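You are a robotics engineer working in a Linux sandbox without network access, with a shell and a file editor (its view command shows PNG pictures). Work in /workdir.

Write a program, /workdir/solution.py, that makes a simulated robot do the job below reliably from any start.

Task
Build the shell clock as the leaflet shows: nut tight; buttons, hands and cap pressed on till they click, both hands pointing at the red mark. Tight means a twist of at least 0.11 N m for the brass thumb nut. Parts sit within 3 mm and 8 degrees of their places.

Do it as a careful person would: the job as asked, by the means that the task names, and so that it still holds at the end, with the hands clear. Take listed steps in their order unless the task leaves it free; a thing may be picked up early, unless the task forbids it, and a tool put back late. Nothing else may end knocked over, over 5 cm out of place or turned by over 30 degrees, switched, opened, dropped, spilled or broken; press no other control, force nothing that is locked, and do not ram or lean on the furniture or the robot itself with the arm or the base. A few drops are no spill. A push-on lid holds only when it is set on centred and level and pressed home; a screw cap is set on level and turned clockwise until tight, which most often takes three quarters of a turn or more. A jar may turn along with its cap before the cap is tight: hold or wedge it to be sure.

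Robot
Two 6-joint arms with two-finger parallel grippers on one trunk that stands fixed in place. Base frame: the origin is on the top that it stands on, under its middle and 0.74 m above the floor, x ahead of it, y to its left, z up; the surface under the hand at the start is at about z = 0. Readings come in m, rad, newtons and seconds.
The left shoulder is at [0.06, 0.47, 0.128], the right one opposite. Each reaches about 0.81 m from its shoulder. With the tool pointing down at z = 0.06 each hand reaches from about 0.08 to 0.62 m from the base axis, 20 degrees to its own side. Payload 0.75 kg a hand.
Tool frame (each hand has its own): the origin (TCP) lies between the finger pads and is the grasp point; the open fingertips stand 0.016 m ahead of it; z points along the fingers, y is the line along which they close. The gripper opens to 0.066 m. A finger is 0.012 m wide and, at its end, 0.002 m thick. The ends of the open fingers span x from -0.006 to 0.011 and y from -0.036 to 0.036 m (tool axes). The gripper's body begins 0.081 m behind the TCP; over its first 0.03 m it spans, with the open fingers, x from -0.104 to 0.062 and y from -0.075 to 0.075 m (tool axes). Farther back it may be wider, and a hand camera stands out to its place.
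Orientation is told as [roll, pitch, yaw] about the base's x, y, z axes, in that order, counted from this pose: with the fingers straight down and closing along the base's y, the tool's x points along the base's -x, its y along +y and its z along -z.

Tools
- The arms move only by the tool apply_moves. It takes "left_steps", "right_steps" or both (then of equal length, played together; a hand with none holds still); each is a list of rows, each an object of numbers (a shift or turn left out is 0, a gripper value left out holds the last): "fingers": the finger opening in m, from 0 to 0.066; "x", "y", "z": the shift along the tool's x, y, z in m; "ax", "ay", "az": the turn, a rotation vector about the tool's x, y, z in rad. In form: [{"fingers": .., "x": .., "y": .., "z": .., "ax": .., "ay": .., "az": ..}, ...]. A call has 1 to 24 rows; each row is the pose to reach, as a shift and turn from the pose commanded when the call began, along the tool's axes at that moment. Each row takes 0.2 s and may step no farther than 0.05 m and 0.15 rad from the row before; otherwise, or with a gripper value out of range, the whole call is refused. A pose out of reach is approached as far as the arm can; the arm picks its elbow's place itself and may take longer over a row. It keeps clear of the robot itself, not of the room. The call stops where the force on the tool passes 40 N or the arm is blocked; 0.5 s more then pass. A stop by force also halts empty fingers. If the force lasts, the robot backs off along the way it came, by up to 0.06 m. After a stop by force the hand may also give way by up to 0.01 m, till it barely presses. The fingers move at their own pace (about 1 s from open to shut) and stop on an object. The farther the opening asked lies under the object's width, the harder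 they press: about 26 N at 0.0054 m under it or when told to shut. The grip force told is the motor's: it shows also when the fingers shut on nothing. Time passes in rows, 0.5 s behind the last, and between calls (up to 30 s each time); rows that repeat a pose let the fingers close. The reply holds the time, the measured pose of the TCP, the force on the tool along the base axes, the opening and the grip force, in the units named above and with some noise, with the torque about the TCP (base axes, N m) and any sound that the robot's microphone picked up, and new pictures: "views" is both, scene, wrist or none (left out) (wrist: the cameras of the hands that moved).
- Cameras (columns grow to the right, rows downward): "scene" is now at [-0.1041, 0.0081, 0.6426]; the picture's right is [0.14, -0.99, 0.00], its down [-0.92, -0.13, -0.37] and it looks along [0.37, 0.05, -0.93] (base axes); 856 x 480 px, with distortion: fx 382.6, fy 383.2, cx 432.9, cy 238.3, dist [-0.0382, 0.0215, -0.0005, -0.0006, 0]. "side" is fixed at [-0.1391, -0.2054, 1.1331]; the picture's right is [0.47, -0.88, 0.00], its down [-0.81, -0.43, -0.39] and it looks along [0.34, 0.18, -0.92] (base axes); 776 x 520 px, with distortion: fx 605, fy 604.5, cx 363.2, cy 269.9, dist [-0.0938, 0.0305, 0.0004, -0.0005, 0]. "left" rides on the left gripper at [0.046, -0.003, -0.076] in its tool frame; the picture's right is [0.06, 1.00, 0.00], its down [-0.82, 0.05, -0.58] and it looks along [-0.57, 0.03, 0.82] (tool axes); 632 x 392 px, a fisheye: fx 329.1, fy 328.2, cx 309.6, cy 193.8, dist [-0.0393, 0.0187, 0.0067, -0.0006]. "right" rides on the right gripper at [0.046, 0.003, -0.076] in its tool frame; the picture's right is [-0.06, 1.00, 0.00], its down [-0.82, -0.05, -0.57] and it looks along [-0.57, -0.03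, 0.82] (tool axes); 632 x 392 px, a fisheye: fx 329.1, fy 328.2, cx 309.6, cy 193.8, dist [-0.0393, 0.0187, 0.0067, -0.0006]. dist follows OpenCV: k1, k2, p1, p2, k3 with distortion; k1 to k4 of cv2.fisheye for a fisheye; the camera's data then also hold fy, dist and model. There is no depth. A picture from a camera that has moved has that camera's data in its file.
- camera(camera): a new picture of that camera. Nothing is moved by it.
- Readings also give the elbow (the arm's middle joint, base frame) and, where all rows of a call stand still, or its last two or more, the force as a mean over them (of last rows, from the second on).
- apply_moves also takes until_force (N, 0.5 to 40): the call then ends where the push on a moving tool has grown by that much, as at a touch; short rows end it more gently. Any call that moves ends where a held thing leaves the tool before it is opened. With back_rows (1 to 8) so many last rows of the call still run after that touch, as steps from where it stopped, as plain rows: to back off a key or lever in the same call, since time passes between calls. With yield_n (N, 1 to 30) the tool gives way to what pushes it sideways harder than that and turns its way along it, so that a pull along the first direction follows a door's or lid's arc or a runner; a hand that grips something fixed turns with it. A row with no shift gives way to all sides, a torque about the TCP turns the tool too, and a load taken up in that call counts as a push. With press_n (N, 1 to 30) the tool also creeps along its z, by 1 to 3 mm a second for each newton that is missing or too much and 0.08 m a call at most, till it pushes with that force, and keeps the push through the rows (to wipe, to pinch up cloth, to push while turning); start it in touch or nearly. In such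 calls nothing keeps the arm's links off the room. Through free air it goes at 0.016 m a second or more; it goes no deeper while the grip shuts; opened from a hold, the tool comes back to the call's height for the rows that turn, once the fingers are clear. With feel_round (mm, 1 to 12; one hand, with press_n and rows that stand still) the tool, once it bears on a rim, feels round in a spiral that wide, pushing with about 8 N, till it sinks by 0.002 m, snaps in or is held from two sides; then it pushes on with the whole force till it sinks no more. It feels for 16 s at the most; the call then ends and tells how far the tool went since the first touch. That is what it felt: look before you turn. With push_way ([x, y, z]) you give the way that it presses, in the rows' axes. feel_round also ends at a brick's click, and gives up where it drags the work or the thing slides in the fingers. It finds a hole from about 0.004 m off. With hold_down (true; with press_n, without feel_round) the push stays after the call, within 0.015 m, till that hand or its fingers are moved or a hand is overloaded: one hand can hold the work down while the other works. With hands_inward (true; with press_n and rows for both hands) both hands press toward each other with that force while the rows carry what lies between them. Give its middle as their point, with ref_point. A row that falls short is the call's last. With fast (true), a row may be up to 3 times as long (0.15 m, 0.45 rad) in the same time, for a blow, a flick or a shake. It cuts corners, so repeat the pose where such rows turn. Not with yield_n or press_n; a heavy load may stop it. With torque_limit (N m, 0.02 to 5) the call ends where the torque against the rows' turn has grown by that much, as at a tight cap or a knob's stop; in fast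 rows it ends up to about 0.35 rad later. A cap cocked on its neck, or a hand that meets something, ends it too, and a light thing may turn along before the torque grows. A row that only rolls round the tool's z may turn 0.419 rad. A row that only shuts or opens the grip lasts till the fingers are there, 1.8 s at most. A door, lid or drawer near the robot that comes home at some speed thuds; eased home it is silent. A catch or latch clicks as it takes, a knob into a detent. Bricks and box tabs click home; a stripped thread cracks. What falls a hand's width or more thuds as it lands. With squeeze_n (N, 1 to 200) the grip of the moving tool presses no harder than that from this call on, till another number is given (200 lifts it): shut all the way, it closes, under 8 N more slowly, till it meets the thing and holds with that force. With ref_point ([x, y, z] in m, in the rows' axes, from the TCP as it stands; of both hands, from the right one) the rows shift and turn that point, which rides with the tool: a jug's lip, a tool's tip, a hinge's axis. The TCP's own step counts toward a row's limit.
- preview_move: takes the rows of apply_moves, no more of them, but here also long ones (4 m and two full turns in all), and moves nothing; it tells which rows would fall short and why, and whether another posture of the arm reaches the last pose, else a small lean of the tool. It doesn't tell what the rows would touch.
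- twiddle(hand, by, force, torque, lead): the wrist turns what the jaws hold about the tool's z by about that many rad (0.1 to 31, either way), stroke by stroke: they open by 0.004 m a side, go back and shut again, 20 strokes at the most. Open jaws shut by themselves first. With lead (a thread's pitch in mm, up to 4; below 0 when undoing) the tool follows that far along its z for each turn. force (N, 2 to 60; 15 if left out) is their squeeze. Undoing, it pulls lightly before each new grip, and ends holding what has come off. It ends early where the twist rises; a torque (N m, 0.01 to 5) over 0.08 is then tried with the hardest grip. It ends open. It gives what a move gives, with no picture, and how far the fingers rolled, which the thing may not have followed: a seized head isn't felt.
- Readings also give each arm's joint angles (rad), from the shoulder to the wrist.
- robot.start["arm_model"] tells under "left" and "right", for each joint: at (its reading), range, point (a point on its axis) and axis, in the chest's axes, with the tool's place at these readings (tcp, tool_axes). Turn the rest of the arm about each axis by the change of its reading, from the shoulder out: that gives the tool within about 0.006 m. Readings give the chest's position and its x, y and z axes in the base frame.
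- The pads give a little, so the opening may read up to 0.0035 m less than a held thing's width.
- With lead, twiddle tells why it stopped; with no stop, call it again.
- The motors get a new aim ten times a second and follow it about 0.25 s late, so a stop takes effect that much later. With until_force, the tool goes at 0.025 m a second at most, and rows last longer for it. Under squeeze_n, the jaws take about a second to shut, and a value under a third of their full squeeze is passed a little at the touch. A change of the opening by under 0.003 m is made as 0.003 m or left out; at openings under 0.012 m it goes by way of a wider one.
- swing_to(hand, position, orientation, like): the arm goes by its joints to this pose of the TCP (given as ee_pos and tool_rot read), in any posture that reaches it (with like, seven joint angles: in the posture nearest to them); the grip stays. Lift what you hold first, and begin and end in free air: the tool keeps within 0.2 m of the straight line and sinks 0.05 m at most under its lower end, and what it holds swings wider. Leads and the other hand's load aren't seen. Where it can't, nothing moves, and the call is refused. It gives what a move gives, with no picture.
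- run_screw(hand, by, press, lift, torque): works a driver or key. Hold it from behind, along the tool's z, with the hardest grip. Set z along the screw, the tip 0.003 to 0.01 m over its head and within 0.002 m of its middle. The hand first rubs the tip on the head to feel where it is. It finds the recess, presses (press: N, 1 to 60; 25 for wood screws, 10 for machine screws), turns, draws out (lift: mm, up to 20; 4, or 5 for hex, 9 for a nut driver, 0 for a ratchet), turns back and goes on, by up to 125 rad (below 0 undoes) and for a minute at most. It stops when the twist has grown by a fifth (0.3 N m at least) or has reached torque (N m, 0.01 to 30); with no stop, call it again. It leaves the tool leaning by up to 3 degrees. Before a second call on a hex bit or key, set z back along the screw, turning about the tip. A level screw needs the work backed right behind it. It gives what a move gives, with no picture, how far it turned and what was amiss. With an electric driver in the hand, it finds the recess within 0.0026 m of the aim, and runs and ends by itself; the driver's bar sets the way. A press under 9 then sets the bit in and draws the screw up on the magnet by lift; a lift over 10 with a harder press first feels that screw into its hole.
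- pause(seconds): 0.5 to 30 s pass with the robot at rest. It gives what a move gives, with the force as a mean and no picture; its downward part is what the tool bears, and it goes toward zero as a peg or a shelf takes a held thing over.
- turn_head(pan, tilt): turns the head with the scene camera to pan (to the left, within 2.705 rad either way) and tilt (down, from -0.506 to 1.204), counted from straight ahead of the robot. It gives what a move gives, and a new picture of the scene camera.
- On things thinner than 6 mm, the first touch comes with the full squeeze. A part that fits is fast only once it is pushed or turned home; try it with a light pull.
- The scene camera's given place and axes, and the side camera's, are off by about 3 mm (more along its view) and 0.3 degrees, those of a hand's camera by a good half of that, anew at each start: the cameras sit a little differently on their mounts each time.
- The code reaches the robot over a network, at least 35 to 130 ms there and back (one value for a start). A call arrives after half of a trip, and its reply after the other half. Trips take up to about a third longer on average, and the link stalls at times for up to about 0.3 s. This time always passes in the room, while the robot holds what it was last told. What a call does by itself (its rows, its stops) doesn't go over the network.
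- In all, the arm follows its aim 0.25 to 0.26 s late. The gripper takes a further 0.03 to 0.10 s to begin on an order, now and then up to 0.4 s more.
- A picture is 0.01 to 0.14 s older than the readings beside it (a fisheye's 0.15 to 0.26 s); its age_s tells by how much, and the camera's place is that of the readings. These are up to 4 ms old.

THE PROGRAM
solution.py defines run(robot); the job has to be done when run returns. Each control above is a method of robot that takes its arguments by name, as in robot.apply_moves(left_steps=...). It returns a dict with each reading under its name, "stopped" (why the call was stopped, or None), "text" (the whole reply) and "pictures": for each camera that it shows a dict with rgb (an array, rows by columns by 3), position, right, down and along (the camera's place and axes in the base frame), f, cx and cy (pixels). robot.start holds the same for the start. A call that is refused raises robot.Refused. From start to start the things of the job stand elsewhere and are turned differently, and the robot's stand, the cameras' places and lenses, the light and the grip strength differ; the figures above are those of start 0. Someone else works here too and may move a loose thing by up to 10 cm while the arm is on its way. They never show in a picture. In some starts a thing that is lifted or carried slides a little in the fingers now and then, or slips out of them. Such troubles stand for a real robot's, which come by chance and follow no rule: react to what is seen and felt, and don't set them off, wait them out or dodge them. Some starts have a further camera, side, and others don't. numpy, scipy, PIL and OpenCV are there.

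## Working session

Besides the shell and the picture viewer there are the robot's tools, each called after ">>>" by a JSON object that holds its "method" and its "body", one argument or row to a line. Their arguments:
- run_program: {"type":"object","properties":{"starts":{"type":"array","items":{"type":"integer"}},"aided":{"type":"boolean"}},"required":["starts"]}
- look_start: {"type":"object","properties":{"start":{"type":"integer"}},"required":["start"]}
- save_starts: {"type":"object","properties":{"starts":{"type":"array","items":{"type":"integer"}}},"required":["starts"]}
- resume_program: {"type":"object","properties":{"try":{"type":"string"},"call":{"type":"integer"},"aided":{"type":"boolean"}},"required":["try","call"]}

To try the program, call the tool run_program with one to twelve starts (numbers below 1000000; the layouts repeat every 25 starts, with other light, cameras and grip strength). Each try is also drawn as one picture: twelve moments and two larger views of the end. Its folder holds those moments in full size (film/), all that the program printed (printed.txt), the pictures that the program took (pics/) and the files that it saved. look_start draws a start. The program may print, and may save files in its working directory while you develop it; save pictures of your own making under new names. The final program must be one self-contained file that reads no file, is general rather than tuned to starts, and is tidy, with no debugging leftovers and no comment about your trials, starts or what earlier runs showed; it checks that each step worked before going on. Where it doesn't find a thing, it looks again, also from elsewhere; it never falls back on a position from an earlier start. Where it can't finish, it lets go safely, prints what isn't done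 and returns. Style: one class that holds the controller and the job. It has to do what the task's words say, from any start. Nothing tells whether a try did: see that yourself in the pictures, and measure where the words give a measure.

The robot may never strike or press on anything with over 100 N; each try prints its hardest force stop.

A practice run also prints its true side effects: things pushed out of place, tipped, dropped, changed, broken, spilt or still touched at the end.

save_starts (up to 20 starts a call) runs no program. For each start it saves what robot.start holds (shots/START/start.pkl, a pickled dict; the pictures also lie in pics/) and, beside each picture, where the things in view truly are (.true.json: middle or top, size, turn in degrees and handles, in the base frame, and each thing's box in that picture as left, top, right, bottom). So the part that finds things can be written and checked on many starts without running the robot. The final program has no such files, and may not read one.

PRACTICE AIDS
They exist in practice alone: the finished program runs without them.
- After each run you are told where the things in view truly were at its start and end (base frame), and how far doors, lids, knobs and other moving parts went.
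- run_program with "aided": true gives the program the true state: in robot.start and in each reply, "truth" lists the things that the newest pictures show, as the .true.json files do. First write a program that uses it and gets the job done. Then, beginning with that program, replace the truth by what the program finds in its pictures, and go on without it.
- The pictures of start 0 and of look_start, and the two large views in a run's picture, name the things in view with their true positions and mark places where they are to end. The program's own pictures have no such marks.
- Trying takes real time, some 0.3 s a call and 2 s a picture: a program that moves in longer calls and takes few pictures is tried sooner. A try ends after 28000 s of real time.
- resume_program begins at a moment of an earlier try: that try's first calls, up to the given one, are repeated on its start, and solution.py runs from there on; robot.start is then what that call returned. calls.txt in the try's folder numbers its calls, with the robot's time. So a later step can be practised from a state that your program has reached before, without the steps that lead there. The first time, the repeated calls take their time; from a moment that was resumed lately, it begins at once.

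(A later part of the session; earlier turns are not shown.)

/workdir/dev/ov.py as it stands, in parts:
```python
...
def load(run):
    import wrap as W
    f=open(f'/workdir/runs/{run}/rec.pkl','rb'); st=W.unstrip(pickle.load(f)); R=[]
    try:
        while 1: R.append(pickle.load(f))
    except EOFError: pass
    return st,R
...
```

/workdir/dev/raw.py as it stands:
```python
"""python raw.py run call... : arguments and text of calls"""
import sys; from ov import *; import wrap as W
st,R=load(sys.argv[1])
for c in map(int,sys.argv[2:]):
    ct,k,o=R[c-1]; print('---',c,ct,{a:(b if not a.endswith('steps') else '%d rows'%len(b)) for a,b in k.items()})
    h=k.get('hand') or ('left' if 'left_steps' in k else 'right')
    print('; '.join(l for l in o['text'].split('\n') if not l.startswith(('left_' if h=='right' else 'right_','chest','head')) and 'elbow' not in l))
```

```bash
cd /workdir; cat src/g_job.py
```

```text
    # ------------------------------------------------------------ picking and putting down

    def inspect(self, route):
        """Look at a thing from just above; False if it is not what or where it was thought to be."""
        arm, thing = route.arm, route.thing
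        if not (self.travel(arm, raised(route.tool, LOOK), wide_for(thing.kind))
                and self.align(arm, raised(route.tool, LOOK), 0.004)):
            self.failures.append(route.tool)
            return False
        before = thing.pose[:2, 3]
        if self.sight_thing(self.view_of(arm), thing, 0.004):
            shift = thing.pose[:2, 3] - before
            for other in self.things:
                other.pose[:2, 3] += shift if other is not thing and norm(shift) < 0.012 else 0
            return True
        self.mistakes.append((thing.kind, thing.place))
        self.failures.append(route.tool)
        return False

    def reach_down(self, arm, goal):
        """Bring the open fingers down around something; False if they do not get there.

        Beside the mat they feel their way from its top on.
        """
        tips = apply(goal, PAD)
        height = MAT_TOP + 0.002 - tips[2] if beyond(self.mat, tips) < 0.035 else 0
        if not self.align(arm, raised(goal, max(0.003, height)), 0.001, 3):
            return False
        self.sink(arm, goal, 0.0005)
        return norm(self.miss_of(arm, goal)) < 0.004

    def close_on(self, arm, kind, pose):
        """Grip a part that is at this pose; False, with the fingers open again, if they find none."""
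        gripped = inv(self.tool(arm)) @ pose
        gripped[1, 3] = 0
        self.grip(arm, 0)
        arm.held = SimpleNamespace(kind=kind, gripped=gripped, pose=gripped, pattern=None, score=0)
        if not self.holds(arm):
            self.let_go(arm, LOOK)
        return arm.held is not None

    def pick(self, route):
        """Look once more at a thing from close by, grip it and lift it."""
        arm, thing = route.arm, route.thing
        if not (self.travel(arm, raised(route.tool, 0.03)) and self.align(arm, raised(route.tool, 0.009), 0.0015)
                and self.sight_thing(self.view_of(arm), thing, 0.0015)):
            return False
        if not (self.reach_down(arm, thing.pose @ route.hold) and self.close_on(arm, thing.kind, thing.pose)):
            return False
        self.rise(arm, 0.03)
        self.things = [other for other in self.things if other is not thing]
        return self.holds(arm)

    def holds(self, arm):
        return abs(self.opening(arm) - 2 * KINDS[arm.held.kind].radius + 0.0015) < 0.0045

    def stance_for_held(self, arm, goal, rise):
        held, cylinders = arm.held, self.obstacles()
        return cheapest(self.stance(arm, goal, inv(held.pose), turn, cylinders, wide_for(held.kind), rise)
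                        for turn in ([0] if KINDS[held.kind].blade else ALL_TURNS))

    def let_go(self, arm, height):
        """Open the fingers a little and lift them clear."""
        self.grip(arm, self.opening(arm) + 0.009)
        arm.held = None
        self.rise(arm, height)

    def set_down(self, arm, spot):
        """Leave the held part at a free spot."""
        stance = self.stance_for_held(arm, spot, 0.02)
        if stance is None or not self.travel(arm, raised(stance.tool, 0.02)):
            return False
        self.align(arm, raised(stance.tool, 0.006), 0.002)
        self.sink(arm, stance.tool, 0)
        self.let_go(arm, 0.03)
        return True

    def turn_over(self, thing):
        """Pick up an upturned button, stand it on its rim and tip it onto its underside in a light grip."""
        route = self.plan_roll(thing, self.arms)
        if route is None or not self.inspect(route):
            return
        route = self.plan_roll(thing, [route.arm]) or route
        arm = route.arm
        if not self.pick(route):
            self.failures.append(route.tool)
        elif self.travel(arm, raised(route.put, 0.02)):
            self.align(arm, raised(route.put, 0.008), 0.002)
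            self.sink(arm, route.put, -0.004)
            stand, way = self.tool(arm), np.r_[route.axis[:2], 0] / norm(route.axis[:2])
            self.grip(arm, 0, squeeze_n=6)
            self.move(arm, [self.line(arm, frame(0.017 * share * way) @ stand, [-0.005 * share ** 2], 3)[0]
                            for share in np.linspace(0, 1, 10)])
            self.grip(arm, wide_for(thing.kind), squeeze_n=200)
            arm.held = None
            self.rise(arm, 0.04)
        if arm.held:
            self.put_away(arm)

    def put_away(self, arm):
        """Leave the held part somewhere free, or open the fingers if it has gone from them."""
        if self.holds(arm):
            self.rise(arm, 0.05)
            any(self.set_down(arm, spot) for spot in self.free_spots(arm.held)[:60] if self.holds(arm))
        if arm.held:
            self.let_go(arm, LOOK)

    # ------------------------------------------------------------ mounting

    def entry(self, step):
        """How high over its seat a part has to be to clear its peg or the spindle."""
        kind, hour = step
        return PEG_HEIGHT if hour else SPINDLE_HEIGHT - KINDS[kind].seat

    def goal_for(self, arm, step, turn):
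        """The tool's pose at which the held part, turned so about its axis, is on its seat."""
        return self.seat(step) @ frame(turn=(0, 0, np.radians(turn))) @ inv(arm.held.pose)

    def is_near(self, arm, step, stance):
        """Whether a stance still suits, after the face or the held part may have moved."""
        return norm(twist(inv(stance.tool) @ self.goal_for(arm, step, stance.turn)) * (1, 1, 1, 0.1, 0.1, 0.1)) < 0.012

    def mount(self, arm, step):
        """Put the held part on its peg or on the spindle and let it go there."""
        for _ in range(3):
            stance = self.stance_for_held(arm, self.seat(step), self.entry(step) + 0.01)
            if stance is None:
                return False
            over = self.overhead(arm, inverse(arm, raised(stance.tool, self.entry(step) + 0.01)))
            if not self.travel(arm, forward(arm, over)[0]) or not self.sight_both(arm):
                return False
            goal = self.insert(arm, step, stance)
            if goal is not None:
                self.finish(arm, step, goal)
                return True
            if self.is_near(arm, step, stance):
                break
        return False

    def insert(self, arm, step, stance):
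        """Feel for the peg with light touches; the tool's pose at the seat once the hole has taken it, or None."""
        part = KINDS[step[0]]
        ledge, hover = part.ledge - part.seat, self.entry(step) + 0.005
        run_up = max(RUN_UP, hover - ledge)
        if not (self.is_near(arm, step, stance)
                and self.align(arm, raised(self.goal_for(arm, step, stance.turn), hover), 0.0007)):
            return None
        misses, self.sounds = [], ''
        while len(misses) < 12 and self.sight_both(arm) and self.is_near(arm, step, stance):
            goal = self.goal_for(arm, step, stance.turn)
            aim = frame((*likeliest_hole(misses), 0)) @ goal
            if not self.descend(arm, raised(aim, ledge - 0.0005), run_up):
                return None
            short = self.miss_of(arm, aim)[2] - ledge + 0.0005
            sunk = self.sink(arm, aim, 0.0042 if part.blade else ledge - 0.0028)
            miss = self.miss_of(arm, goal)
            if sunk and norm(miss[:2]) < 0.005:
                return aim
            misses.append(miss[:2])
            self.learn_lag(arm, raised(aim, miss[2] - short), 0.6)
            self.rise(arm, max(0.01, ledge + run_up - miss[2]))
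        return None

    def finish(self, arm, step, goal):
        """Bring a part that is on its peg down, push it home or start its thread, and let it go."""
        loose = KINDS[step[0]].stand > 0
        if KINDS[step[0]].blade:
            goal = self.point_hand(arm, step, goal)
        self.sink(arm, goal, 0.002 if loose else 0.0007, TOUCH + 3)
        if step[0] == 'nut':
            self.screw(arm, goal, self.stroke_left(arm), 3)
        elif not loose:
            self.push_home(arm, goal, 18)
        self.let_go(arm, max(LOOK, self.entry(step) + 0.015 - self.miss_of(arm, goal)[2]))
        self.placed.append(step)
        self.disturb_face(0.002)

    def point_hand(self, arm, step, goal):
        """Turn a held clock hand on the spindle till it points at the red mark; the tool's pose at the seat."""
        for _ in range(3):
            if not self.sight_both(arm):
                break
            seat = self.seat(step)
            error = heading_of((inv(seat) @ self.tool(arm) @ arm.held.pose)[:3, 0])
            if abs(error) < 0.04:
                break
            self.screw(arm, goal, error, 0)
            goal = seat @ level(0, 0, 0, -error) @ inv(seat) @ goal
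        return goal

    def clicked(self):
        return self.sounds.rfind('snap') > self.sounds.rfind('pop')

    def push_home(self, arm, goal, limit):
        """Push down harder and harder till the part clicks or the force is at its limit, then ease off."""
        for force in np.arange(9, limit + 12, 4):
            if self.clicked() or self.push_of(arm) > limit or not self.move(arm, self.line(arm, goal, [0] * 3, force)):
                break
        self.move(arm, self.line(arm, goal, [0] * 2, 5))

    def locate(self, arm, step):
        """The step from its seat at which a hand's picture shows a part; None if it is not on its peg."""
        view = self.view_of(arm)
        if not self.sight_face(arm, view):
            return None
        kind, seat = step[0], self.seat(step)
        turns = (-0.25, 0, 0.25) if KINDS[kind].blade else (0,)
        fits = [fit(view, partial(loose_outline, kind), inv(view.pose) @ seat @ level(0, 0, height, turn),
                    spread_of(0.0007, 0.0007, 0.002, 0.03, 0.03, 0.06))
                for height in np.arange(0, KINDS[kind].ledge - KINDS[kind].seat + 0.002, 0.005) for turn in turns]
        best = best_of(fits)
        offset = twist(inv(seat) @ view.pose @ best.pose) if best.score > 0.45 else None
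        return offset if offset is not None and norm(offset[:2]) < 0.004 and offset[2] > -0.004 else None

    def visit(self, step):
        """Bring a hand over a part that is on the face; its arm, or None."""
        kind, cylinders = step[0], self.obstacles()
        for tilt in [0] if kind == 'nut' else ALL_TILTS:
            stance = cheapest(self.stance(arm, self.seat(step), grasp(kind, tilt, KINDS[kind].tips), turn,
                                          cylinders, wide_for(kind), LOOK)
                              for arm in self.arms for turn in (NARROW_TURNS if KINDS[kind].blade else ALL_TURNS))
            if stance is not None:
                self.failures.append(stance.tool)
                return stance.arm if self.travel(stance.arm, raised(stance.tool, LOOK), wide_for(kind)) else None
        self.shift_face()
        return None

    def fasten(self, arm, step):
        """Check a part that was let go on its peg, and press or screw it home if need be; True once it is."""
        part, offset = KINDS[step[0]], self.locate(arm, step)
        if step[0] == 'nut' and offset is not None:
            return self.tighten(arm, step)
        if part.stand and offset is not None and offset[2] < 0.003:
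            return True
        if offset is not None and not self.clicked():
            self.press_top(arm, step, offset[2])
        return self.clicked() and not (part.blade and offset is not None and abs(offset[5]) > np.radians(8))

    def press_top(self, arm, step, height):
        """Press with the fingertips on a part that is so high over its seat."""
        part, tool = KINDS[step[0]], self.tool(arm)
        self.grip(arm, 2 * part.hole + 0.002 if part.hole else 0)
        goal = frame(apply(self.seat(step), (0, 0, part.height)) - apply(tool, PAD)) @ tool
        if self.align(arm, raised(goal, max(height, 0) + 0.008), 0.001):
            self.sink(arm, goal, -0.003)
            if not part.stand:
                self.push_home(arm, goal, 30)
        self.rise(arm, LOOK)

    # ------------------------------------------------------------ the nut

    def stroke_left(self, arm):
        """How far the wrist can still turn clockwise."""
        return STROKE - np.sign(arm.axes[0, 2]) * self.true_angles(arm)[5]

    def twist_on(self, arm):
        return self.readings[arm.name + '_wrist_torque'][2]

    def screw(self, arm, goal, angle, force, **options):
        """Turn the tool clockwise about the spindle, at its present height and pushing down."""
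        angles, aims = self.true_angles(arm), []
        axis = frame(self.face()[:3, 3])
        done = wrap(heading_of(goal[:3, 0]) - heading_of(self.tool(arm)[:3, 0]))
        start = raised(goal, self.tool(arm)[2, 3] - goal[2, 3])
        for turn in np.linspace(0, angle, 2 + int(abs(angle) / 0.13))[1:]:
            found = inverse(arm, axis @ frame(turn=(0, 0, -done - turn)) @ inv(axis) @ start, angles)
            angles = angles if found is None else found
            aims.append(self.aim_for(arm, angles, force))
        return self.move(arm, aims + aims[-1:], **options)

    def regrip_nut(self, arm, step):
        """Turn the wrist back and grip the nut just above the sand dollar; the tool's pose there, or None."""
        def goal():
            place = self.seat(step)[:3, 3]
            return level(*place, heading_of(place - arm.shoulder) + STROKE) @ grasp('nut', 0, 0.0045)

        angles = self.solve(arm, raised(goal(), 0.025))
        if (angles is not None and self.move(arm, [self.aim_for(arm, angles)] * 3, wide_for('nut'))
                and self.sight_face(arm, self.view_of(arm)) and self.reach_down(arm, goal())
                and self.close_on(arm, 'nut', self.seat(step))):
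            return goal()
        return None

    def tighten(self, arm, step):
        """Run the nut down stroke by stroke, then pull it tight; True once it has borne the twist on its seat."""
        for _ in range(16):
            goal = self.regrip_nut(arm, step)
            if goal is None:
                return False
            free = self.screw(arm, goal, self.stroke_left(arm) - 0.5, 0, torque_limit=0.08) and self.twist_on(arm) < 0.2
            if free:
                arm.frictions.append(self.twist_on(arm))
            tight = not free and self.pull_tight(arm, goal)
            self.let_go(arm, 0.025)
            self.disturb_face(0.002)
            if tight:
                offset = self.locate(arm, step)
                return offset is not None and offset[2] < 0.003
        return False

    def pull_tight(self, arm, goal):
        """Turn on in small steps, pushing the face onto the mat, till the twist is high enough twice running.

        The twist counts only while the fingertips are clear of the sand dollar.
        """
        friction, twists = np.median(arm.frictions + [0.1]), [0]
        while self.holds(arm) and self.miss_of(arm, goal)[2] > -0.0032:
            if min(twists[-2:]) > NUT_TWIST:
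                return True
            if self.stroke_left(arm) < 0 or len(twists) > 8:
                break
            self.screw(arm, goal, 0.06, 7)
            twists.append(self.twist_on(arm) - friction)
        return False

    # ------------------------------------------------------------ moving the face

    def face_spots(self):
        """Places on the mat where the face would cover nothing: near its first place if it has left that."""
        here = self.state[12:14]
        cylinders = np.array([MAST] + [body for thing in self.things if not thing.on_face
                                       for body in cylinders_of(thing.kind, thing.pose)])
        places = self.home + 0.01 * np.array(list(product(range(-15, 16), repeat=2)))
        gaps = (norm(places[:, None] - cylinders[:, :2], axis=2) - cylinders[:, 2]).min(1) - FACE_RADIUS
        moves = norm(places - here, axis=1)
        costs = norm(places - self.home, axis=1) if norm(here - self.home) > 0.03 else -moves
        costs += 5 * np.maximum(0, 0.02 - gaps)
        good = (gaps > 0) & (moves > 0.025) & (beyond(self.mat, places) < -0.1)
        return places[good][costs[good].argsort()]

    def shift_face(self):
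        """Lift the face by its spindle to another place, for what it may hide or keep out of reach."""
        self.shifts += 1
        if self.shifts > 5:
            return False
        stack = max([0.019] + [KINDS[kind].seat + KINDS[kind].height for kind, hour in self.placed if not hour])
        cylinders, posts = self.obstacles(), np.array(self.posts())
        for place, tilt in product(self.face_spots()[:40:5], EASY_TILTS):
            shift, hold = np.r_[place - self.state[12:14], 0], grasp('cap', tilt, 0.0015)
            start = raised(self.face(), stack)
            stance = cheapest(self.stance(arm, start, hold, turn, cylinders, 0.024, 0.04)
                              for arm, turn in product(self.arms, ALL_TURNS)
                              if self.stance(arm, frame(shift) @ start, hold, turn, posts, 0.024, 0.04))
            if stance is not None:
                return self.carry_face(stance.arm, inv(self.face()) @ stance.tool, shift)
        return False

    def carry_face(self, arm, hold, shift):
        if not (self.travel(arm, raised(self.face() @ hold, 0.04), 0.024) and self.sight_face(arm, self.view_of(arm))):
            return False
        start = self.face() @ hold
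        self.align(arm, raised(start, 0.01), 0.0015)
        self.sink(arm, start, 0.001)
        self.grip(arm, 0)
        if self.opening(arm) < 0.001:
            self.let_go(arm, 0.05)
            return False
        self.rise(arm, 0.028)
        shares = np.linspace(0, 1, 3 + int(norm(shift) / 0.01))
        self.move(arm, [self.line(arm, frame(shift * share) @ start, [0.028])[0] for share in shares])
        self.sink(arm, frame(shift) @ start, -0.001)
        self.grip(arm, 0.024)
        self.rise(arm, 0.05)
        self.state[12:14] += shift[:2]
        self.disturb_face(0.005)
        return self.sight_face(arm, self.view_of(arm))

    # ------------------------------------------------------------ the job

    def covered(self, thing):
        return any(np.hypot(x - self.state[12], y - self.state[13]) < FACE_RADIUS + radius and top < FACE_TOP
                   for x, y, radius, top in cylinders_of(thing.kind, thing.pose))

    def fetch(self, step):
        """Bring a step's part onto its peg, or one leg of the way; the arm once the part is on, or None."""
        things = [thing for thing in self.things if thing.kind == step[0]]
        found = None if any(thing.doubt < DOUBTFUL for thing in things) else self.search(step[0])
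        if found and found.kind == 'upturned' and not self.covered(found):
            self.turn_over(found)
            return None
        things = [thing for thing in ([found] if found else things) if not self.covered(thing)]
        route = self.plan(step, things, self.arms)
        if route is None:
            self.mistakes = self.mistakes if things else []
            self.shift_face()
            return None
        if not self.inspect(route):
            return None
        route = self.plan(step, [route.thing], [route.arm]) or route
        arm = route.arm
        if not self.pick(route):
            self.failures.append(route.tool)
        elif route.spot is not None:
            self.set_down(arm, route.spot)
        elif self.mount(arm, step):
            return arm
        else:
            self.failures.append(self.tool(arm))
        if arm.held:
            self.put_away(arm)
        return None

    def try_step(self, step):
        """One go at a step; True once its part is on and fast."""
        if not self.survey():
            return False
        for arm in self.arms:
            if not arm.studied:
                self.study_face(arm)
                if not self.survey():
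                    return False
        if step not in self.placed:
            arm = self.fetch(step)
        else:
            arm = self.visit(step)
            if arm is not None and not self.clicked() and self.locate(arm, step) is None:
                self.placed.remove(step)
                return False
        return arm is not None and self.fasten(arm, step)

    def attempt(self, step):
        """One go at a step, after which no hand holds anything, whatever has happened."""
        try:
            return self.try_step(step)
        except Exception as error:
            print('Breaking off a go at the', step[0], 'because of:', repr(error))
            for arm in self.arms:
                self.anchor(arm)
                if arm.held:
                    self.put_away(arm)
            return False

    def build(self):
        for arm in self.arms:
            self.anchor(arm)
        self.call('turn_head', pan=0.0, tilt=1.15)
        steps = list(STEPS)
        while steps and any(self.attempt(steps[0]) for _ in range(20)):
            steps.pop(0)
        for arm in self.arms:
            self.park(arm)
        for kind, hour in steps:
            print('Not done:', kind, f'at {hour}' if hour else '')


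def run(robot):
    ClockBuilder(robot).build()
```

```bash
cd /workdir/dev; for c in 721 722 751 758 760 767; do python raw.py 025_start41 $c | cut -c1-420 | head -12; echo; done; tail -30 ../runs/025_start41/log.txt | cut -c1-200
```

```text
--- 721 apply_moves {'right_steps': '12 rows'}
time: 1427.8; right_ee_pos: [0.1134, -0.3238, 0.0471]; right_tool_rot: [0.009, 0.187, 1.615]; right_contact_force: [0.7, 0.5, 1.8]; right_wrist_torque: [-0.06, 0.08, 0.04]; right_opening: 0.0281; right_finger_force: 0.0; right_joint angles: [1.286, -0.337, 0.0, 2.583, -0.058, 1.077, -0.295]; right joints allow a turn about the tool's z of: [3.316, -2.618]

--- 722 apply_moves {'right_steps': '9 rows'}
time: 1430.2; right_ee_pos: [0.1133, -0.3248, 0.0288]; right_tool_rot: [0.007, 0.187, 1.613]; right_contact_force: [-1.9, -2.4, 20.4]; right_wrist_torque: [-0.14, -0.19, 0.0]; right_opening: 0.0277; right_finger_force: 0.0; right_joint angles: [1.286, -0.281, 0.0, 2.618, -0.063, 0.988, -0.286]; right joints allow a turn about the tool's z of: [3.316, -2.618]

--- 751 apply_moves {'right_steps': '15 rows'}
time: 1528.4; right_ee_pos: [0.1167, -0.3246, 0.0286]; right_tool_rot: [-0.002, 0.18, 1.014]; right_contact_force: [-2.2, -0.4, 14.3]; right_wrist_torque: [-0.21, -0.18, -0.02]; right_opening: 0.0281; right_finger_force: 0.0; right_joint angles: [1.168, -0.278, 0.0, 2.613, 0.03, 0.986, 0.134]; right joints allow a turn about the tool's z of: [2.793, -3.142]

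--- 758 apply_moves {'right_steps': '15 rows'}
time: 1552.8; right_ee_pos: [0.1168, -0.3252, 0.0287]; right_tool_rot: [0.0, 0.181, 1.0]; right_contact_force: [0.1, -0.4, 9.5]; right_wrist_torque: [-0.17, -0.13, 0.0]; right_opening: 0.0281; right_finger_force: 0.3; right_joint angles: [1.159, -0.279, 0.0, 2.615, 0.035, 0.986, 0.136]; right joints allow a turn about the tool's z of: [2.793, -3.142]

--- 760 apply_moves {'right_steps': '15 rows'}
time: 1558.0; right_ee_pos: [0.1169, -0.3254, 0.0287]; right_tool_rot: [-0.002, 0.181, 0.993]; right_contact_force: [0.6, -0.2, 7.7]; right_wrist_torque: [-0.15, -0.09, 0.07]; right_opening: 0.0281; right_finger_force: 0.1; right_joint angles: [1.159, -0.279, 0.0, 2.615, 0.035, 0.986, 0.141]; right joints allow a turn about the tool's z of: [2.793, -3.142]

--- 767 apply_moves {'right_steps': '9 rows'}
time: 1578.9; right_ee_pos: [0.1204, -0.3256, 0.029]; right_tool_rot: [0.0, 0.358, 0.578]; right_contact_force: [1.7, 0.8, 14.8]; right_wrist_torque: [-0.35, -0.07, 0.01]; right_opening: 0.0285; right_finger_force: 0.7; right_joint angles: [0.993, -0.159, 0.0, 2.541, 0.159, 1.094, 0.318]; right joints allow a turn about the tool's z of: [2.618, -3.316]

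 858 replan ('hour hand', None) t=1867 right cost 17.5 at [ 116.5 -328.7    0.9] turn 56 tilt 10 spot [180.0  40.0  12.0] cpu 4.9
 860 align x1 True [-0.1  1.4  0.1] lag [ 1.6 11.2  4.5  3.0 -1.1 -3.8]
 861 fit 211 sight_thing 0.86 n91 [  0.5  -0.3   0.1 -15.0 -14.3  -2.1]
 863 align x2 True [-0.3 -0.3  0.5] lag [-0.5  7.1  9.1  2.3 -3.6 -3.3]
 864 sink tip [ 116.1 -328.7   13.3] F [-0.5 -1.9 19.1] T 0.05 op 28.1/0 
 864 sink -> False
 864 pick -> False
 864 STEP ('hour hand', None) False
 866 survey True face [298.1 -61.0  -7.2] hou:1.8 min:1.7 cap:1.0 ?:inf ?:inf ?:inf
 866 PLAN ('hour hand', None) t=1890 right cost 17.6 at [ 121.7 -332.7    0.0] turn 29 tilt 20 spot [160.0  20.0  12.0] cpu 4.4
 868 align x1 True [-1.3 -0.4 -0.0] lag [-0.5  7.1  9.1  2.3 -3.6 -3.3]
 869 fit 212 sight_thing 0.98 n73 [  5.5   4.1   1.2  -0.8   4.1 -57.3]
 869 inspect -> True
 869 replan ('hour hand', None) t=1900 right cost 17.5 at [ 116.3 -328.5    1.2] turn 91 tilt 10 spot None cpu 4.6
 871 align x1 False [-0.4 -1.0  0.7] lag [-0.5  7.1  9.1  2.3 -3.6 -3.3]
 871 pick -> False
 871 STEP ('hour hand', None) False
 873 survey True face [298.1 -61.0  -7.2] hou:1.7 min:1.7 cap:1.0 ?:inf ?:inf ?:inf
 873 PLAN ('hour hand', None) t=1915 right cost 17.6 at [ 121.7 -332.7    0.0] turn 29 tilt 20 spot [160.0  20.0  12.0] cpu 4.6
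 875 align x1 True [-0.5 -1.2 -0.1] lag [-0.5  7.1  9.1  2.3 -3.6 -3.3]
 876 fit 213 sight_thing 0.99 n72 [5.5 4.1 1.0 1.4 0.0 0.0]
 876 inspect -> True
 876 replan ('hour hand', None) t=1925 right cost 17.6 at [ 116.3 -328.5    1.0] turn 30 tilt 20 spot [160.0  20.0  12.0] cpu 4.6
 878 align x1 True [-0.1 -0.7 -0.2] lag [-0.5  7.1  9.1  2.3 -3.6 -3.3]
 879 fit 214 sight_thing 0.93 n75 [  0.1  -0.1   0.0  -3.9  -1.3 -51.1]
 880 align x1 True [-0.6 -0.7 -0.3] lag [-0.5  7.1  9.1  2.3 -3.6 -3.3]
 881 sink tip [ 115.2 -329.1   11.3] F [-0.2  0.4  8.5] T -0.05 op 28.1/0 
 881 sink -> False
 881 pick -> False
 881 STEP ('hour hand', None) False
```

```bash
cd /workdir/dev; cat pic.py | head -40; cat raw.py; python pic.py 025_start41 ../view/a.png 2 0.8 720 756 759 765
```

```text
"""python pic.py run out cols scale call... : the pictures of these calls (log numbering)"""
import sys; from ov import *; import wrap as W
run,out,cols,scale=sys.argv[1],sys.argv[2],int(sys.argv[3]),float(sys.argv[4])
box=None; a=sys.argv[5:]
if ',' in a[0]: box=list(map(int,a[0].split(','))); a=a[1:]
st,R=load(run); ims=[]
for c in map(int,a):
    while not R[c-1][2].get('pictures'): c+=1
    for k,p in W.unstrip(R[c-1][2])['pictures'].items():
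        im=p['rgb'][...,::-1]
        if box: im=im[box[1]:box[3],box[0]:box[2]]
        im=cv2.resize(np.ascontiguousarray(im),None,fx=scale,fy=scale,interpolation=cv2.INTER_CUBIC if scale>1 else cv2.INTER_AREA)
        cv2.putText(im,str(c),(4,18),0,.6,(0,255,255),2); ims.append(im)
h=max(i.shape[0] for i in ims); w=max(i.shape[1] for i in ims); rows=-(-len(ims)//cols)
M=np.zeros((h*rows,w*cols,3),np.uint8)
for i,im in enumerate(ims): M[i//cols*h:i//cols*h+im.shape[0],i%cols*w:i%cols*w+im.shape[1]]=im
cv2.imwrite('/workdir/view/'+out,M)
"""python raw.py run call... : arguments and text of calls"""
import sys; from ov import *; import wrap as W
st,R=load(sys.argv[1])
for c in map(int,sys.argv[2:]):
    ct,k,o=R[c-1]; print('---',c,ct,{a:(b if not a.endswith('steps') else '%d rows'%len(b)) for a,b in k.items()})
    h=k.get('hand') or ('left' if 'left_steps' in k else 'right')
    print('; '.join(l for l in o['text'].split('\n') if not l.startswith(('left_' if h=='right' else 'right_','chest','head')) and 'elbow' not in l))
```

View /workdir/view/a.png

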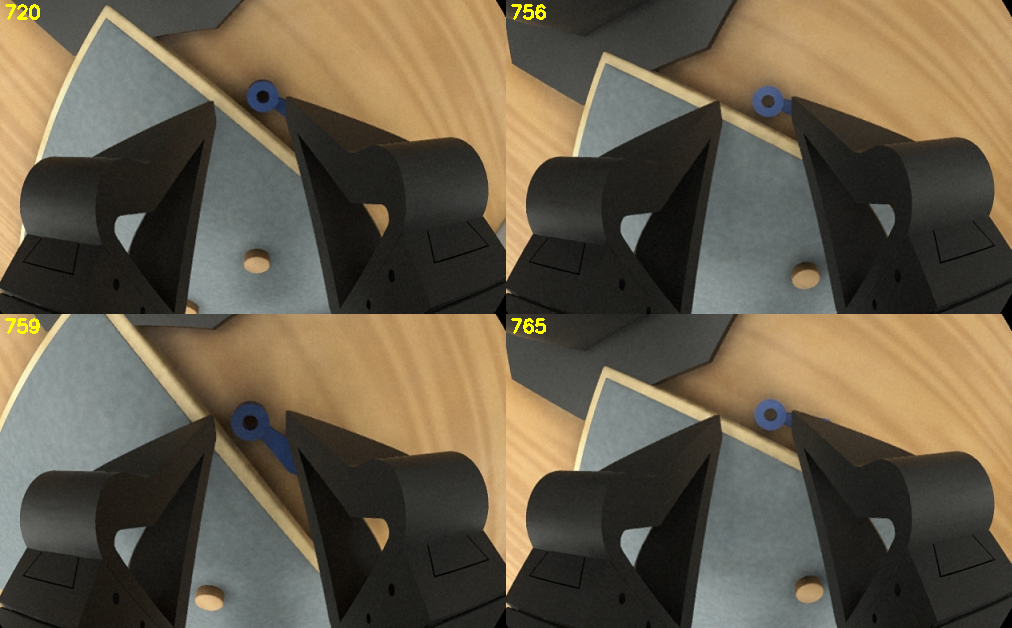

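```bash
cd /workdir; cat src/d_top.py; python - <<'E'
import json,glob
for f in sorted(glob.glob('shots/16/pics/*scene*.true.json')):
    d=json.load(open(f)); 
    for t in (d if isinstance(d,list) else d.get('things',d)): print(str(t)[:230])
E
```

```text
# ---------------------------------------------------------------- the table from above

MAP_STEP = 0.002
MAP_HEIGHT = MAT_TOP + 0.009


def top_view(view, height, face=None):
    """The picture redrawn as a map of the level plane at this height, raised where the face is."""
    x, y = np.meshgrid(np.arange(-0.08, 0.62, MAP_STEP), np.arange(-0.66, 0.66, MAP_STEP), indexing='ij')
    z = np.full(x.shape, height)
    if face is not None:
        z[np.hypot(x - face[0], y - face[1]) < FACE_RADIUS] += FACE_TOP - MAT_TOP
    pixels = project(view.lens, apply(inv(view.pose), np.dstack([x, y, z])))
    rgb, seen = sample(view.rgb, pixels), sample(view.clear, pixels) > 0.99
    return SimpleNamespace(x=x, y=y, z=z, rgb=np.float32(rgb), seen=seen,
                           edges=edge_maps(gradients(rgb), 12, 4) * seen)


def ring_scores(plan, radius):
    """For each place on the map, the share of a circle around it that lies on an edge."""
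    total = 0
    for k in range(24):
        shift = -radius / MAP_STEP * np.array([np.cos(k * np.pi / 12), np.sin(k * np.pi / 12)])
        total = total + cv2.warpAffine(plan.edges[k % 12], np.c_[np.eye(2), shift], plan.x.shape[::-1])
    return total / 24


def distances(plan, place):
    return np.hypot(plan.x - place[0], plan.y - place[1])


def find_face(view):
    """The face's x, y and the heading of its red mark, which lies opposite the painted sea."""
    plan = top_view(view, FACE_TOP)
    scores = ring_scores(plan, FACE_RADIUS)
    best = scores.argmax()
    if scores.flat[best] < 0.7:
        return None
    x, y = plan.x.flat[best], plan.y.flat[best]
    away = distances(plan, (x, y))
    blue = (plan.rgb[..., 2] - plan.rgb[..., 0]) / (plan.rgb[..., 2] + 1)
    inside = (away < PEG_CIRCLE - 0.02) & (away > 0.03) & plan.seen
    sea = np.clip(blue - np.percentile(blue[inside], 40) - 0.06, 0, 0.15) * inside
    if sea.sum() < 5:
        return None
    return np.array([x, y, np.arctan2(np.sum(sea * (y - plan.y)), np.sum(sea * (x - plan.x)))])


def find_mat(view, face):
    """The mat's lowest and highest x and y: the grey-blue patch that the face stands on."""
    plan = top_view(view, MAT_TOP)
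    away = distances(plan, face)
    rgb = cv2.GaussianBlur(plan.rgb, (0, 0), 0.7) + 1
    around = (away > FACE_RADIUS + 0.01) & (away < FACE_RADIUS + 0.05) & (rgb[..., 2] > 0.85 * rgb[..., 0])
    if not around.any():
        return None
    ratio = np.log(rgb / np.median(rgb[around], 0))
    alike = (np.ptp(ratio, axis=2) < 0.13) & (ratio.mean(2) < 0.3) & (ratio.mean(2) > -0.6)
    patches = ndimage.label(ndimage.binary_opening(alike, np.ones((5, 5))))[0]
    shares = np.bincount(patches[around], minlength=2)[1:] / around.sum()
    mat = np.isin(patches, 1 + np.flatnonzero(shares > 0.1)) | (away < FACE_RADIUS)
    rows = plan.x[mat.sum(1) > 0.45 * mat.sum(1).max(), 0]
    columns = plan.y[0, mat.sum(0) > 0.25 * mat.sum(0).max()]
    border = 0.006
    return np.array([[rows[0] - border, columns[0] - border], [rows[-1] + border, columns[-1] + border]])


def colours_at(view, points):
    """The colours of points in the base frame, and which of them are seen."""
    pixels = project(view.lens, apply(inv(view.pose), points))
    return np.float32(sample(view.rgb, pixels)), sample(view.clear, pixels) > 0.99


def find_leaflet(view, mat):
    """The y of the middle of the leaflet: the palest stretch behind the mat."""
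    ys = np.arange(-0.7, 0.7, 0.005)
    rows = np.array([[(mat[1, 0] + LEAFLET_GAP + LEAFLET_LEAN * z, y, z) for y in ys] for z in np.linspace(0.01, 0.08, 8)])
    colours, _ = colours_at(view, rows)
    paleness = ndimage.uniform_filter1d(colours.min(2).mean(0), int(LEAFLET_WIDTH / 0.005))
    return ys[np.argmax(paleness * (np.abs(ys - mat[:, 1].mean()) < 0.2))]


def colour_misses(colours, kind, grey):
    """How far each colour is from a kind's, under whatever likely light suits it best; even light is likeliest."""
    gains = np.geomspace(0.5 if kind == 'nut' else 0.7, 1.5, 12)
    lit = lab_of(gains[None, :, None] * grey * KINDS[kind].colour)
    misses = norm(lab_of(colours.reshape(-1, 1, 3)) - lit, axis=2) + 12 * np.abs(np.log(gains))
    return misses.min(1).reshape(colours.shape[:-1])


def look_of(view, kind, pose, grey):
    """How far the part at this pose is from its kind's colour, and the way that its blade points."""
    part = KINDS[kind]
    if part.blade:
        rays = np.array([circle_edge(0, 0, 0.002, radius, 120)[:, :3]
                         for radius in part.blade * np.linspace(0.35, 0.75, 8)])
        colours, seen = colours_at(view, apply(pose, rays))
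        misses = np.where(seen, np.minimum(colour_misses(colours, kind, grey), 50), 35).mean(0)
        misses = ndimage.gaussian_filter1d(misses, 1.5, mode='wrap')
        return 0.7 * misses.min(), misses.argmin() * 2 * np.pi / 120
    radii = np.linspace(part.hole + 0.002 if part.hole else 0, (0.75 if part.hole else 0.5) * part.radius, 4)
    colours, seen = colours_at(view, apply(pose, np.vstack([circle_edge(0, 0, 0.8 * part.height, radius, 12)[:, :3]
                                                           for radius in radii])))
    if not seen.any():
        return np.inf, 0.0
    return float(colour_misses(colours[seen].mean(0), kind, grey)), 0.0


def looks_right(view, kind, pose):
    """Whether a button has its kind's tint rather than another's, or, if upturned, a dark hole."""
    rings = [circle_edge(0, 0, min(KINDS[kind].height, 0.013), radius, 12)[:, :3]
             for radius in (0.002, 0.004, 0.006, 0.008)]
    colours, seen = colours_at(view, apply(pose, np.array(rings)))
    if kind == 'upturned':
        return seen.all() and colours[0].mean() < 0.7 * colours[2:].mean()
    if kind not in TINTS or not seen.any():
        return seen.any()
    tint = np.median(colours[seen] / (colours[seen].sum(1, keepdims=True) + 1), 0)
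    return kind == min(TINTS, key=lambda other: norm(tint - TINTS[other]))


def find_parts(view, plan, free, wanted, grey, mistakes):
    """Match the wanted parts to the round things on the map's free places, by their size, hole and colour.

    Mistakes are kinds and places that a closer look ruled out. Round things that match no
    part are listed too, with no kind.
    """
    rings = {radius: ring_scores(plan, radius) for radius in {part.radius for part in KINDS.values()}}
    light = plan.rgb.mean(2)
    holes = np.clip(5 * (1 - ndimage.minimum_filter(light, 3) / (cv2.blur(light, (9, 9)) + 1)), 0, 1)
    things, others = [], []
    for smallest, largest in ((0.02, 0.03), (0.01, 0.02), (0, 0.01)):
        kinds = [kind for kind in wanted if smallest < KINDS[kind].radius < largest]
        scores = np.max([ring for radius, ring in rings.items() if smallest < radius < largest], 0)
        peaks = np.argwhere((scores == ndimage.maximum_filter(scores, 9)) & (scores > 0.52) & free)
        spots = [SimpleNamespace(place=np.array([plan.x[i, j], plan.y[i, j]]), cell=(i, j)) for i, j in peaks]
        costs = np.full((len(kinds), len(spots) + len(kinds)), 4.0)
        headings = np.zeros(costs.shape)
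        for row, kind in enumerate(kinds):
            part = KINDS[kind]
            for column, spot in enumerate(spots):
                pose = level(*spot.place, plan.z[spot.cell] - 0.6 * part.height)
                miss, headings[row, column] = look_of(view, kind, pose, grey)
                costs[row, column] = (miss / 10 + 4 * (1 - rings[part.radius][spot.cell])
                                      + (not part.blade) * abs(holes[spot.cell] - (part.hole > 0))
                                      + sum(1.5 for other, place in mistakes
                                            if other == kind and norm(place - spot.place) < 0.012))
        for row, column in zip(*linear_sum_assignment(costs)):
            if column < len(spots):
                radius = KINDS[kinds[row]].radius
                things.append(SimpleNamespace(kind=kinds[row], place=spots[column].place, radius=radius,
                                              heading=headings[row, column], doubt=costs[row, column]))
                free &= distances(plan, spots[column].place) > radius + 0.004
        others += [(spot, 0.8 * largest) for spot in spots if scores[spot.cell] > 0.75]
    return things + [SimpleNamespace(kind=None, place=spot.place, radius=radius, heading=0.0, doubt=np.inf)
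                     for spot, radius in others if free[spot.cell]]

{'name': 'clock face', 'centre': [0.296, -0.056, 0.049], 'size': [0.23, 0.23, 0.074], 'yaw': -90.0, 'tilt': 0, 'foot_top_z': [0.012, 0.087], 'box': [344, 160, 460, 261]}
{'name': 'cork washer', 'centre': [0.196, -0.256, 0.022], 'size': [0.028, 0.028, 0.004], 'yaw': 90.0, 'tilt': 0, 'foot_top_z': [0.02, 0.024], 'box': [506, 224, 520, 237]}
{'name': 'drilled sand dollar', 'centre': [0.296, -0.256, 0.024], 'size': [0.054, 0.054, 0.007], 'yaw': 90.0, 'tilt': 0, 'foot_top_z': [0.02, 0.027], 'box': [483, 179, 509, 201]}
{'name': 'starfish button', 'centre': [0.228, 0.312, 0.019], 'size': [0.032, 0.032, 0.013], 'yaw': 77.0, 'tilt': 0, 'foot_top_z': [0.012, 0.025], 'box': [208, 277, 228, 295]}
{'name': 'scallop button', 'centre': [0.435, 0.307, 0.02], 'size': [0.032, 0.032, 0.016], 'yaw': 34.0, 'tilt': 0, 'foot_top_z': [0.012, 0.028], 'box': [213, 188, 230, 204]}
{'name': 'scallop button', 'centre': [0.256, 0.124, 0.02], 'size': [0.032, 0.032, 0.016], 'yaw': -90.0, 'tilt': 0, 'foot_top_z': [0.012, 0.028], 'box': [308, 242, 326, 258]}
{'name': 'scallop button', 'centre': [0.387, 0.116, 0.02], 'size': [0.032, 0.032, 0.016], 'yaw': -121.0, 'tilt': 0, 'foot_top_z': [0.012, 0.028], 'box': [306, 187, 322, 202]}
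{'name': 'cockle button', 'centre': [0.336, 0.124, 0.021], 'size': [0.032, 0.032, 0.018], 'yaw': -90.0, 'tilt': 0, 'foot_top_z': [0.012, 0.03], 'box': [304, 208, 321, 223]}
{'name': 'cockle button', 'centre': [0.166, 0.219, 0.021], 'size': [0.032, 0.032, 0.018], 'yaw': -91.0, 'tilt': 0, 'foot_top_z': [0.012, 0.03], 'box': [260, 296, 281, 315]}
{'name': 'cockle button', 'centre': [0.339, 0.214, 0.021], 'size': [0.032, 0.032, 0.018], 'yaw': 129.0, 'tilt': 0, 'foot_top_z': [0.012, 0.03], 'box': [259, 217, 277, 233]}
{'name': 'cockle button', 'centre': [0.429, 0.214, 0.021], 'size': [0.032, 0.032, 0.018], 'yaw': -153.0, 'tilt': 0, 'foot_top_z': [0.012, 0.03], 'box': [258, 182, 274, 196]}
{'name': 'sea glass button', 'centre': [0.103, 0.162, 0.009], 'size': [0.032, 0.032, 0.017], 'yaw': -134.0, 'tilt': 0, 'foot_top_z': [0.0, 0.017], 'box': [298, 324, 317, 342]}
{'name': 'sea glass button', 'centre': [0.3, 0.308, 0.021], 'size': [0.032, 0.032, 0.017], 'yaw': -150.0, 'tilt': 0, 'foot_top_z': [0.012, 0.029], 'box': [211, 244, 230, 260]}
{'name': 'sea glass button', 'centre': [0.256, 0.194, 0.021], 'size': [0.032, 0.032, 0.017], 'yaw': -90.0, 'tilt': 0, 'foot_top_z': [0.012, 0.029], 'box': [272, 250, 290, 267]}
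{'name': 'sea glass button', 'centre': [0.181, 0.264, 0.021], 'size': [0.032, 0.032, 0.017], 'yaw': -90.0, 'tilt': 0, 'foot_top_z': [0.012, 0.029], 'box': [235, 295, 255, 314]}
{'name': 'brass thumb nut', 'centre': [0.379, -0.188, 0.016], 'size': [0.025, 0.025, 0.008], 'yaw': 128.0, 'tilt': 0, 'foot_top_z': [0.012, 0.02], 'box': [448, 162, 459, 174]}
```

```bash
cd /workdir; cat dev/wrap.py | head -150; ls runs/025_start41/snap | tail -25 | head -8
```

```text
"""Development wrapper: logs, overlays, state snapshots, replay."""
import sys,os,time,pickle,json,copy,traceback,functools
sys.path.insert(0,'/workdir/dev')
import clock
from clock import *
import ov
np.set_printoptions(precision=1,suppress=True,linewidth=220,floatmode='fixed')
KEYS={'time','chest position','chest axes','head pan, tilt'}|{h+k for h in ('left_','right_') for k in ('ee_pos','tool_rot','contact_force','wrist_torque','opening','finger_force','joint angles','elbow','mean force')}
def extra(o): return [l for l in o['text'].split('\n') if l.split(':')[0] not in KEYS and 'joints allow' not in l and l!='taken' and 'stops so far' not in l]
def strip(o):
    o=dict(o)
    if o.get('pictures'): o['pictures']={k:{**p,'rgb':cv2.imencode('.png',p['rgb'])[1]} for k,p in o['pictures'].items()}
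    return o
def unstrip(o):
    o=dict(o)
    if o.get('pictures'): o['pictures']={k:{**p,'rgb':cv2.imdecode(p['rgb'],1)} for k,p in o['pictures'].items()}
    return o
real_fit=clock.fit; real_loose=clock.fit_loose
class Dev(ClockBuilder):
    out='.'; quiet=False
    def __init__(s,robot,snap=None):
        s.f=open(s.out+'/log.txt','w'); s.n=0; s.nf=0; s.depth=0; s.stack=[]; s.rec=open(s.out+'/rec.pkl','wb'); os.makedirs(s.out+'/ov',exist_ok=True); os.makedirs(s.out+'/snap',exist_ok=True)
        pickle.dump(strip(robot.start),s.rec)
        clock.fit=s.fit; clock.fit_loose=s.fit_loose
        if snap is None: super().__init__(robot)
        else:
            s.__dict__.update(pickle.load(open(snap,'rb'))); s.robot=robot; s.readings.update(robot.start)
    def snap(s,tag):
        d={k:v for k,v in s.__dict__.items() if k not in('f','rec','robot','depth','stack')}
        d['readings']={k:v for k,v in d['readings'].items() if k!='pictures'}
        pickle.dump(d,open('%s/snap/%04d_%s.pkl'%(s.out,s.n,tag.replace(' ','_')),'wb'))
    def pr(s,*a): print('%4d'%s.n+' '*s.depth,*a,file=s.f,flush=True)
    def call(s,control,**k):
        o=super().call(control,**k); s.n+=1
        pickle.dump((control,k,strip(o)),s.rec); s.rec.flush()
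        ex=extra(o) if control not in('camera','turn_head') else []
        if ex: s.pr('TEXT',str(ex)[:400])
        return o
    def fit_loose(s,view,thing,floors,leaning,shift):
        s.quiet=True; s.seen=[]; pose=real_loose(view,thing,floors,leaning,shift); s.quiet=False
        f=max(s.seen,key=lambda f:f.merit); place=thing.pose
        if f.score: f.step=twist(inv(place)@(view.pose@f.pose if pose is None else pose))
        pickle.dump(dict(n=s.n,thing=vars(thing).copy(),things=[vars(t).copy() for t in s.things if t is not thing],shift=shift,mat=s.mat,state=s.state,pose=view.pose,clear=cv2.imencode('.png',np.uint8(view.clear))[1],result=pose),open(s.out+'/loose.pkl','ab'))
        s.fit(view,partial(loose_outline,thing.kind),inv(view.pose)@place,None,f); return pose
    def fit(s,view,outline,expected,spread,f=None):
        f=f or real_fit(view,outline,expected,spread); s.nf+=not s.quiet
        tag=s.stack[-1] if s.stack else ''
        if s.quiet: s.seen.append(f); return f
        if f.score: s.pr('fit',s.nf,tag,'%.2f n%d'%(f.score,f.count),f.step*1000)
        else: s.pr('fit',s.nf,tag,'nothing')
        try:
            im,px=ov.draw(view,outline,expected,(0,0,255),S=2)
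            if f.score: im,px=ov.draw(view,outline,f.pose,(0,255,0),im,S=2)
            if tag not in('sight_face',) and len(px): im=ov.crop(im,px,S=2,m=20,size=320)
            cv2.putText(im,'%d %.2f'%(s.nf,f.score),(3,im.shape[0]-6),0,.6,(255,255,0),2)
            cv2.imwrite('%s/ov/%04d_%s.jpg'%(s.out,s.nf,tag),im)
        except Exception as e: s.pr('overlay',e)
        return f
    def truth(s,name): return [t for t in s.readings.get('truth') or [] if name in t['name']]
    def st(s,arm):
        r=s.readings; return 'tip %s F %s T %.2f op %.1f/%.0f'%(apply(s.tool(arm),PAD)*1000,np.array(r[arm.name+'_contact_force']),r[arm.name+'_wrist_torque'][2],s.opening(arm)*1000,r[arm.name+'_finger_force'])
    def move(s,arm,aims,fingers=None,**k):
        r=super().move(arm,aims,fingers,**k)
        if s.stack and s.stack[-1] not in('align','travel','rise') and 'align' not in s.stack:
            s.pr(s.stack[-1],s.st(arm) if not arm.held else 'held-seat %s F %s T %.2f J7 %.2f op %.1f'%(s._miss(arm)[:3],np.array(s.readings[arm.name+'_contact_force']),s.twist_on(arm),s.read_angles(arm)[5],s.opening(arm)*1000),k or '')
        return r
    def align(s,arm,pose,*a,**k):
        n=s.n; s.stack.append('align'); m=super().align(arm,pose,*a,**k); s.stack.pop()
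        s.pr('align x%d'%(s.n-n),m,s.miss_of(arm,pose)*1000,'lag',arm.lag*1000); return m
    def plan(s,step,*a):
        t=time.process_time(); r=super().plan(step,*a)
        s.pr('PLAN' if len(a[1])>1 else 'replan',step,'t=%.0f'%s.readings['time'],r and '%s cost %.1f at %s turn %d tilt %.0f spot %s'%(r.arm.name,r.cost,r.thing.pose[:3,3]*1000,np.degrees(heading_of(-r.tool[:3,0])),np.degrees(slant_of(r.hold@DOWN)),None if r.spot is None else r.spot[:3,3]*1000),'cpu %.1f'%(time.process_time()-t))
        return r
    def plan_roll(s,*a):
        t=time.process_time(); r=super().plan_roll(*a)
        s.pr('NOTE roll',r and '%s cost %.1f at %s axis0 %s turn %d tilt %.0f put %s tilt %.0f axis %s'%(r.arm.name,r.cost,r.thing.pose[:3,3]*1000,r.thing.axis*100,np.degrees(heading_of(-r.tool[:3,0])),np.degrees(slant_of(r.hold@DOWN)),r.put[:3,3]*1000,np.degrees(slant_of(r.put@DOWN)),r.axis*100),'cpu %.1f'%(time.process_time()-t))
        return r
    def parts_in(s,view,wanted,*a):
        r=super().parts_in(view,wanted,*a)
        if a: s.pr('NOTE parts',' '.join('%s:%.1f%s'%((t.kind or '?')[:3],t.doubt,t.place*1000) for t in r))
        return r
    def survey(s):
        r=super().survey(); s.pr('survey',r,'face',s.state[12:]*1000,' '.join('%s:%.1f'%((t.kind or '?')[:3],t.doubt) for t in s.things)); return r
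    def try_step(s,step):
        s.snap(step[0]+str(step[1] or ''))
        try: r=super().try_step(step)
        except Exception: s.pr('NOTE',traceback.format_exc()); raise
        s.pr('STEP',step,r); return r
    def say_truth(s,word):
        for t in s.truth(word): s.pr('NOTE truth',t['name'],np.array(t['centre'])*1000,t['yaw'],'tilt',t['tilt'],t.get('foot_top_z'))
def traced(name):
    def m(s,*a,**k):
        s.stack.append(name)
        if name in('mount','finish','pull_tight','fasten'): s.snap(name)
        try: r=getattr(ClockBuilder,name)(s,*a,**k)
        finally: s.stack.pop()
        if name in('locate','inspect','pick') and not s._step[1]: s.say_truth(s._step[0].split()[0] if 'hand' in s._step[0] else s._step[0].split()[-1])
        if name in SAY: s.pr(name,'->',getattr(r,'name',getattr(r,'kind',r)) if not isinstance(r,np.ndarray) else 'pose' if r.ndim>1 else r*1000)
        if name=='sight_face' and r:
            arm=a[0]; s.pr('  off',s.state[arm.offsets]*1000,'face',s.state[12:]*1000,*(['held-seat',getattr(s,'_miss')(arm)] if arm.held and hasattr(s,'_step') else []))
        return r
    setattr(Dev,name,m)
SAY=('pick','mount','set_down','tighten','press_top','turn_hand','locate','fasten','pull_tight','visit','regrip_nut','insert','sink','inspect','shift_face','search','turn_over','point_hand')
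for n in SAY+('push_home','descend','sight_face','sight_thing','sight_held','calibrate_mount','travel','rise','finish','screw'):
    if hasattr(ClockBuilder,n): traced(n)
def _miss(s,arm):
    h=inv(s.seat(s._step))@s.tool(arm)@arm.held.pose; return np.r_[h[:3,3],h[:2,2],heading_of(h[:3,0])]*1000
Dev._miss=_miss
_ts=Dev.try_step
def _try(s,step): s._step=step; return _ts(s,step)
Dev.try_step=_try
def guarded(d,f):
    try: f()
    except Exception: traceback.print_exc(); d.pr(traceback.format_exc())
    print('done',len(d.placed),'calls',d.n,'t',d.readings['time'],'cpu',round(time.process_time()))

def final_check(d):
    """development only: a close picture of the result, and the hands' headings"""
    if len(d.placed)<18: return
    arm=min(d.arms,key=lambda a:norm(a.shoulder[:2]-d.state[12:14])); ims=[]
    for turn in (0,1.2):
        v=d.look_at(arm,d.state[12:14],turn)
        if v is None or not d.sight_face(arm,v): continue
        ims.append(ov.rect(v,inv(v.pose)@d.face()@level(0,0,0,-np.pi/2),0.027,(.115,.115),.0006))
        for step in STEPS[-3:]:
            d._step=step; o=ClockBuilder.locate(d,arm,step); d.pr('NOTE final',step[0],None if o is None else o*1000)
    if ims: cv2.imwrite('final.png',np.hstack(ims))
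    d.park(arm)
0577_mount.pkl
0587_finish.pkl
0596_fasten.pkl
0686_pull_tight.pkl
0706_pull_tight.pkl
0712_hour_hand.pkl
0722_hour_hand.pkl
0729_hour_hand.pkl
```

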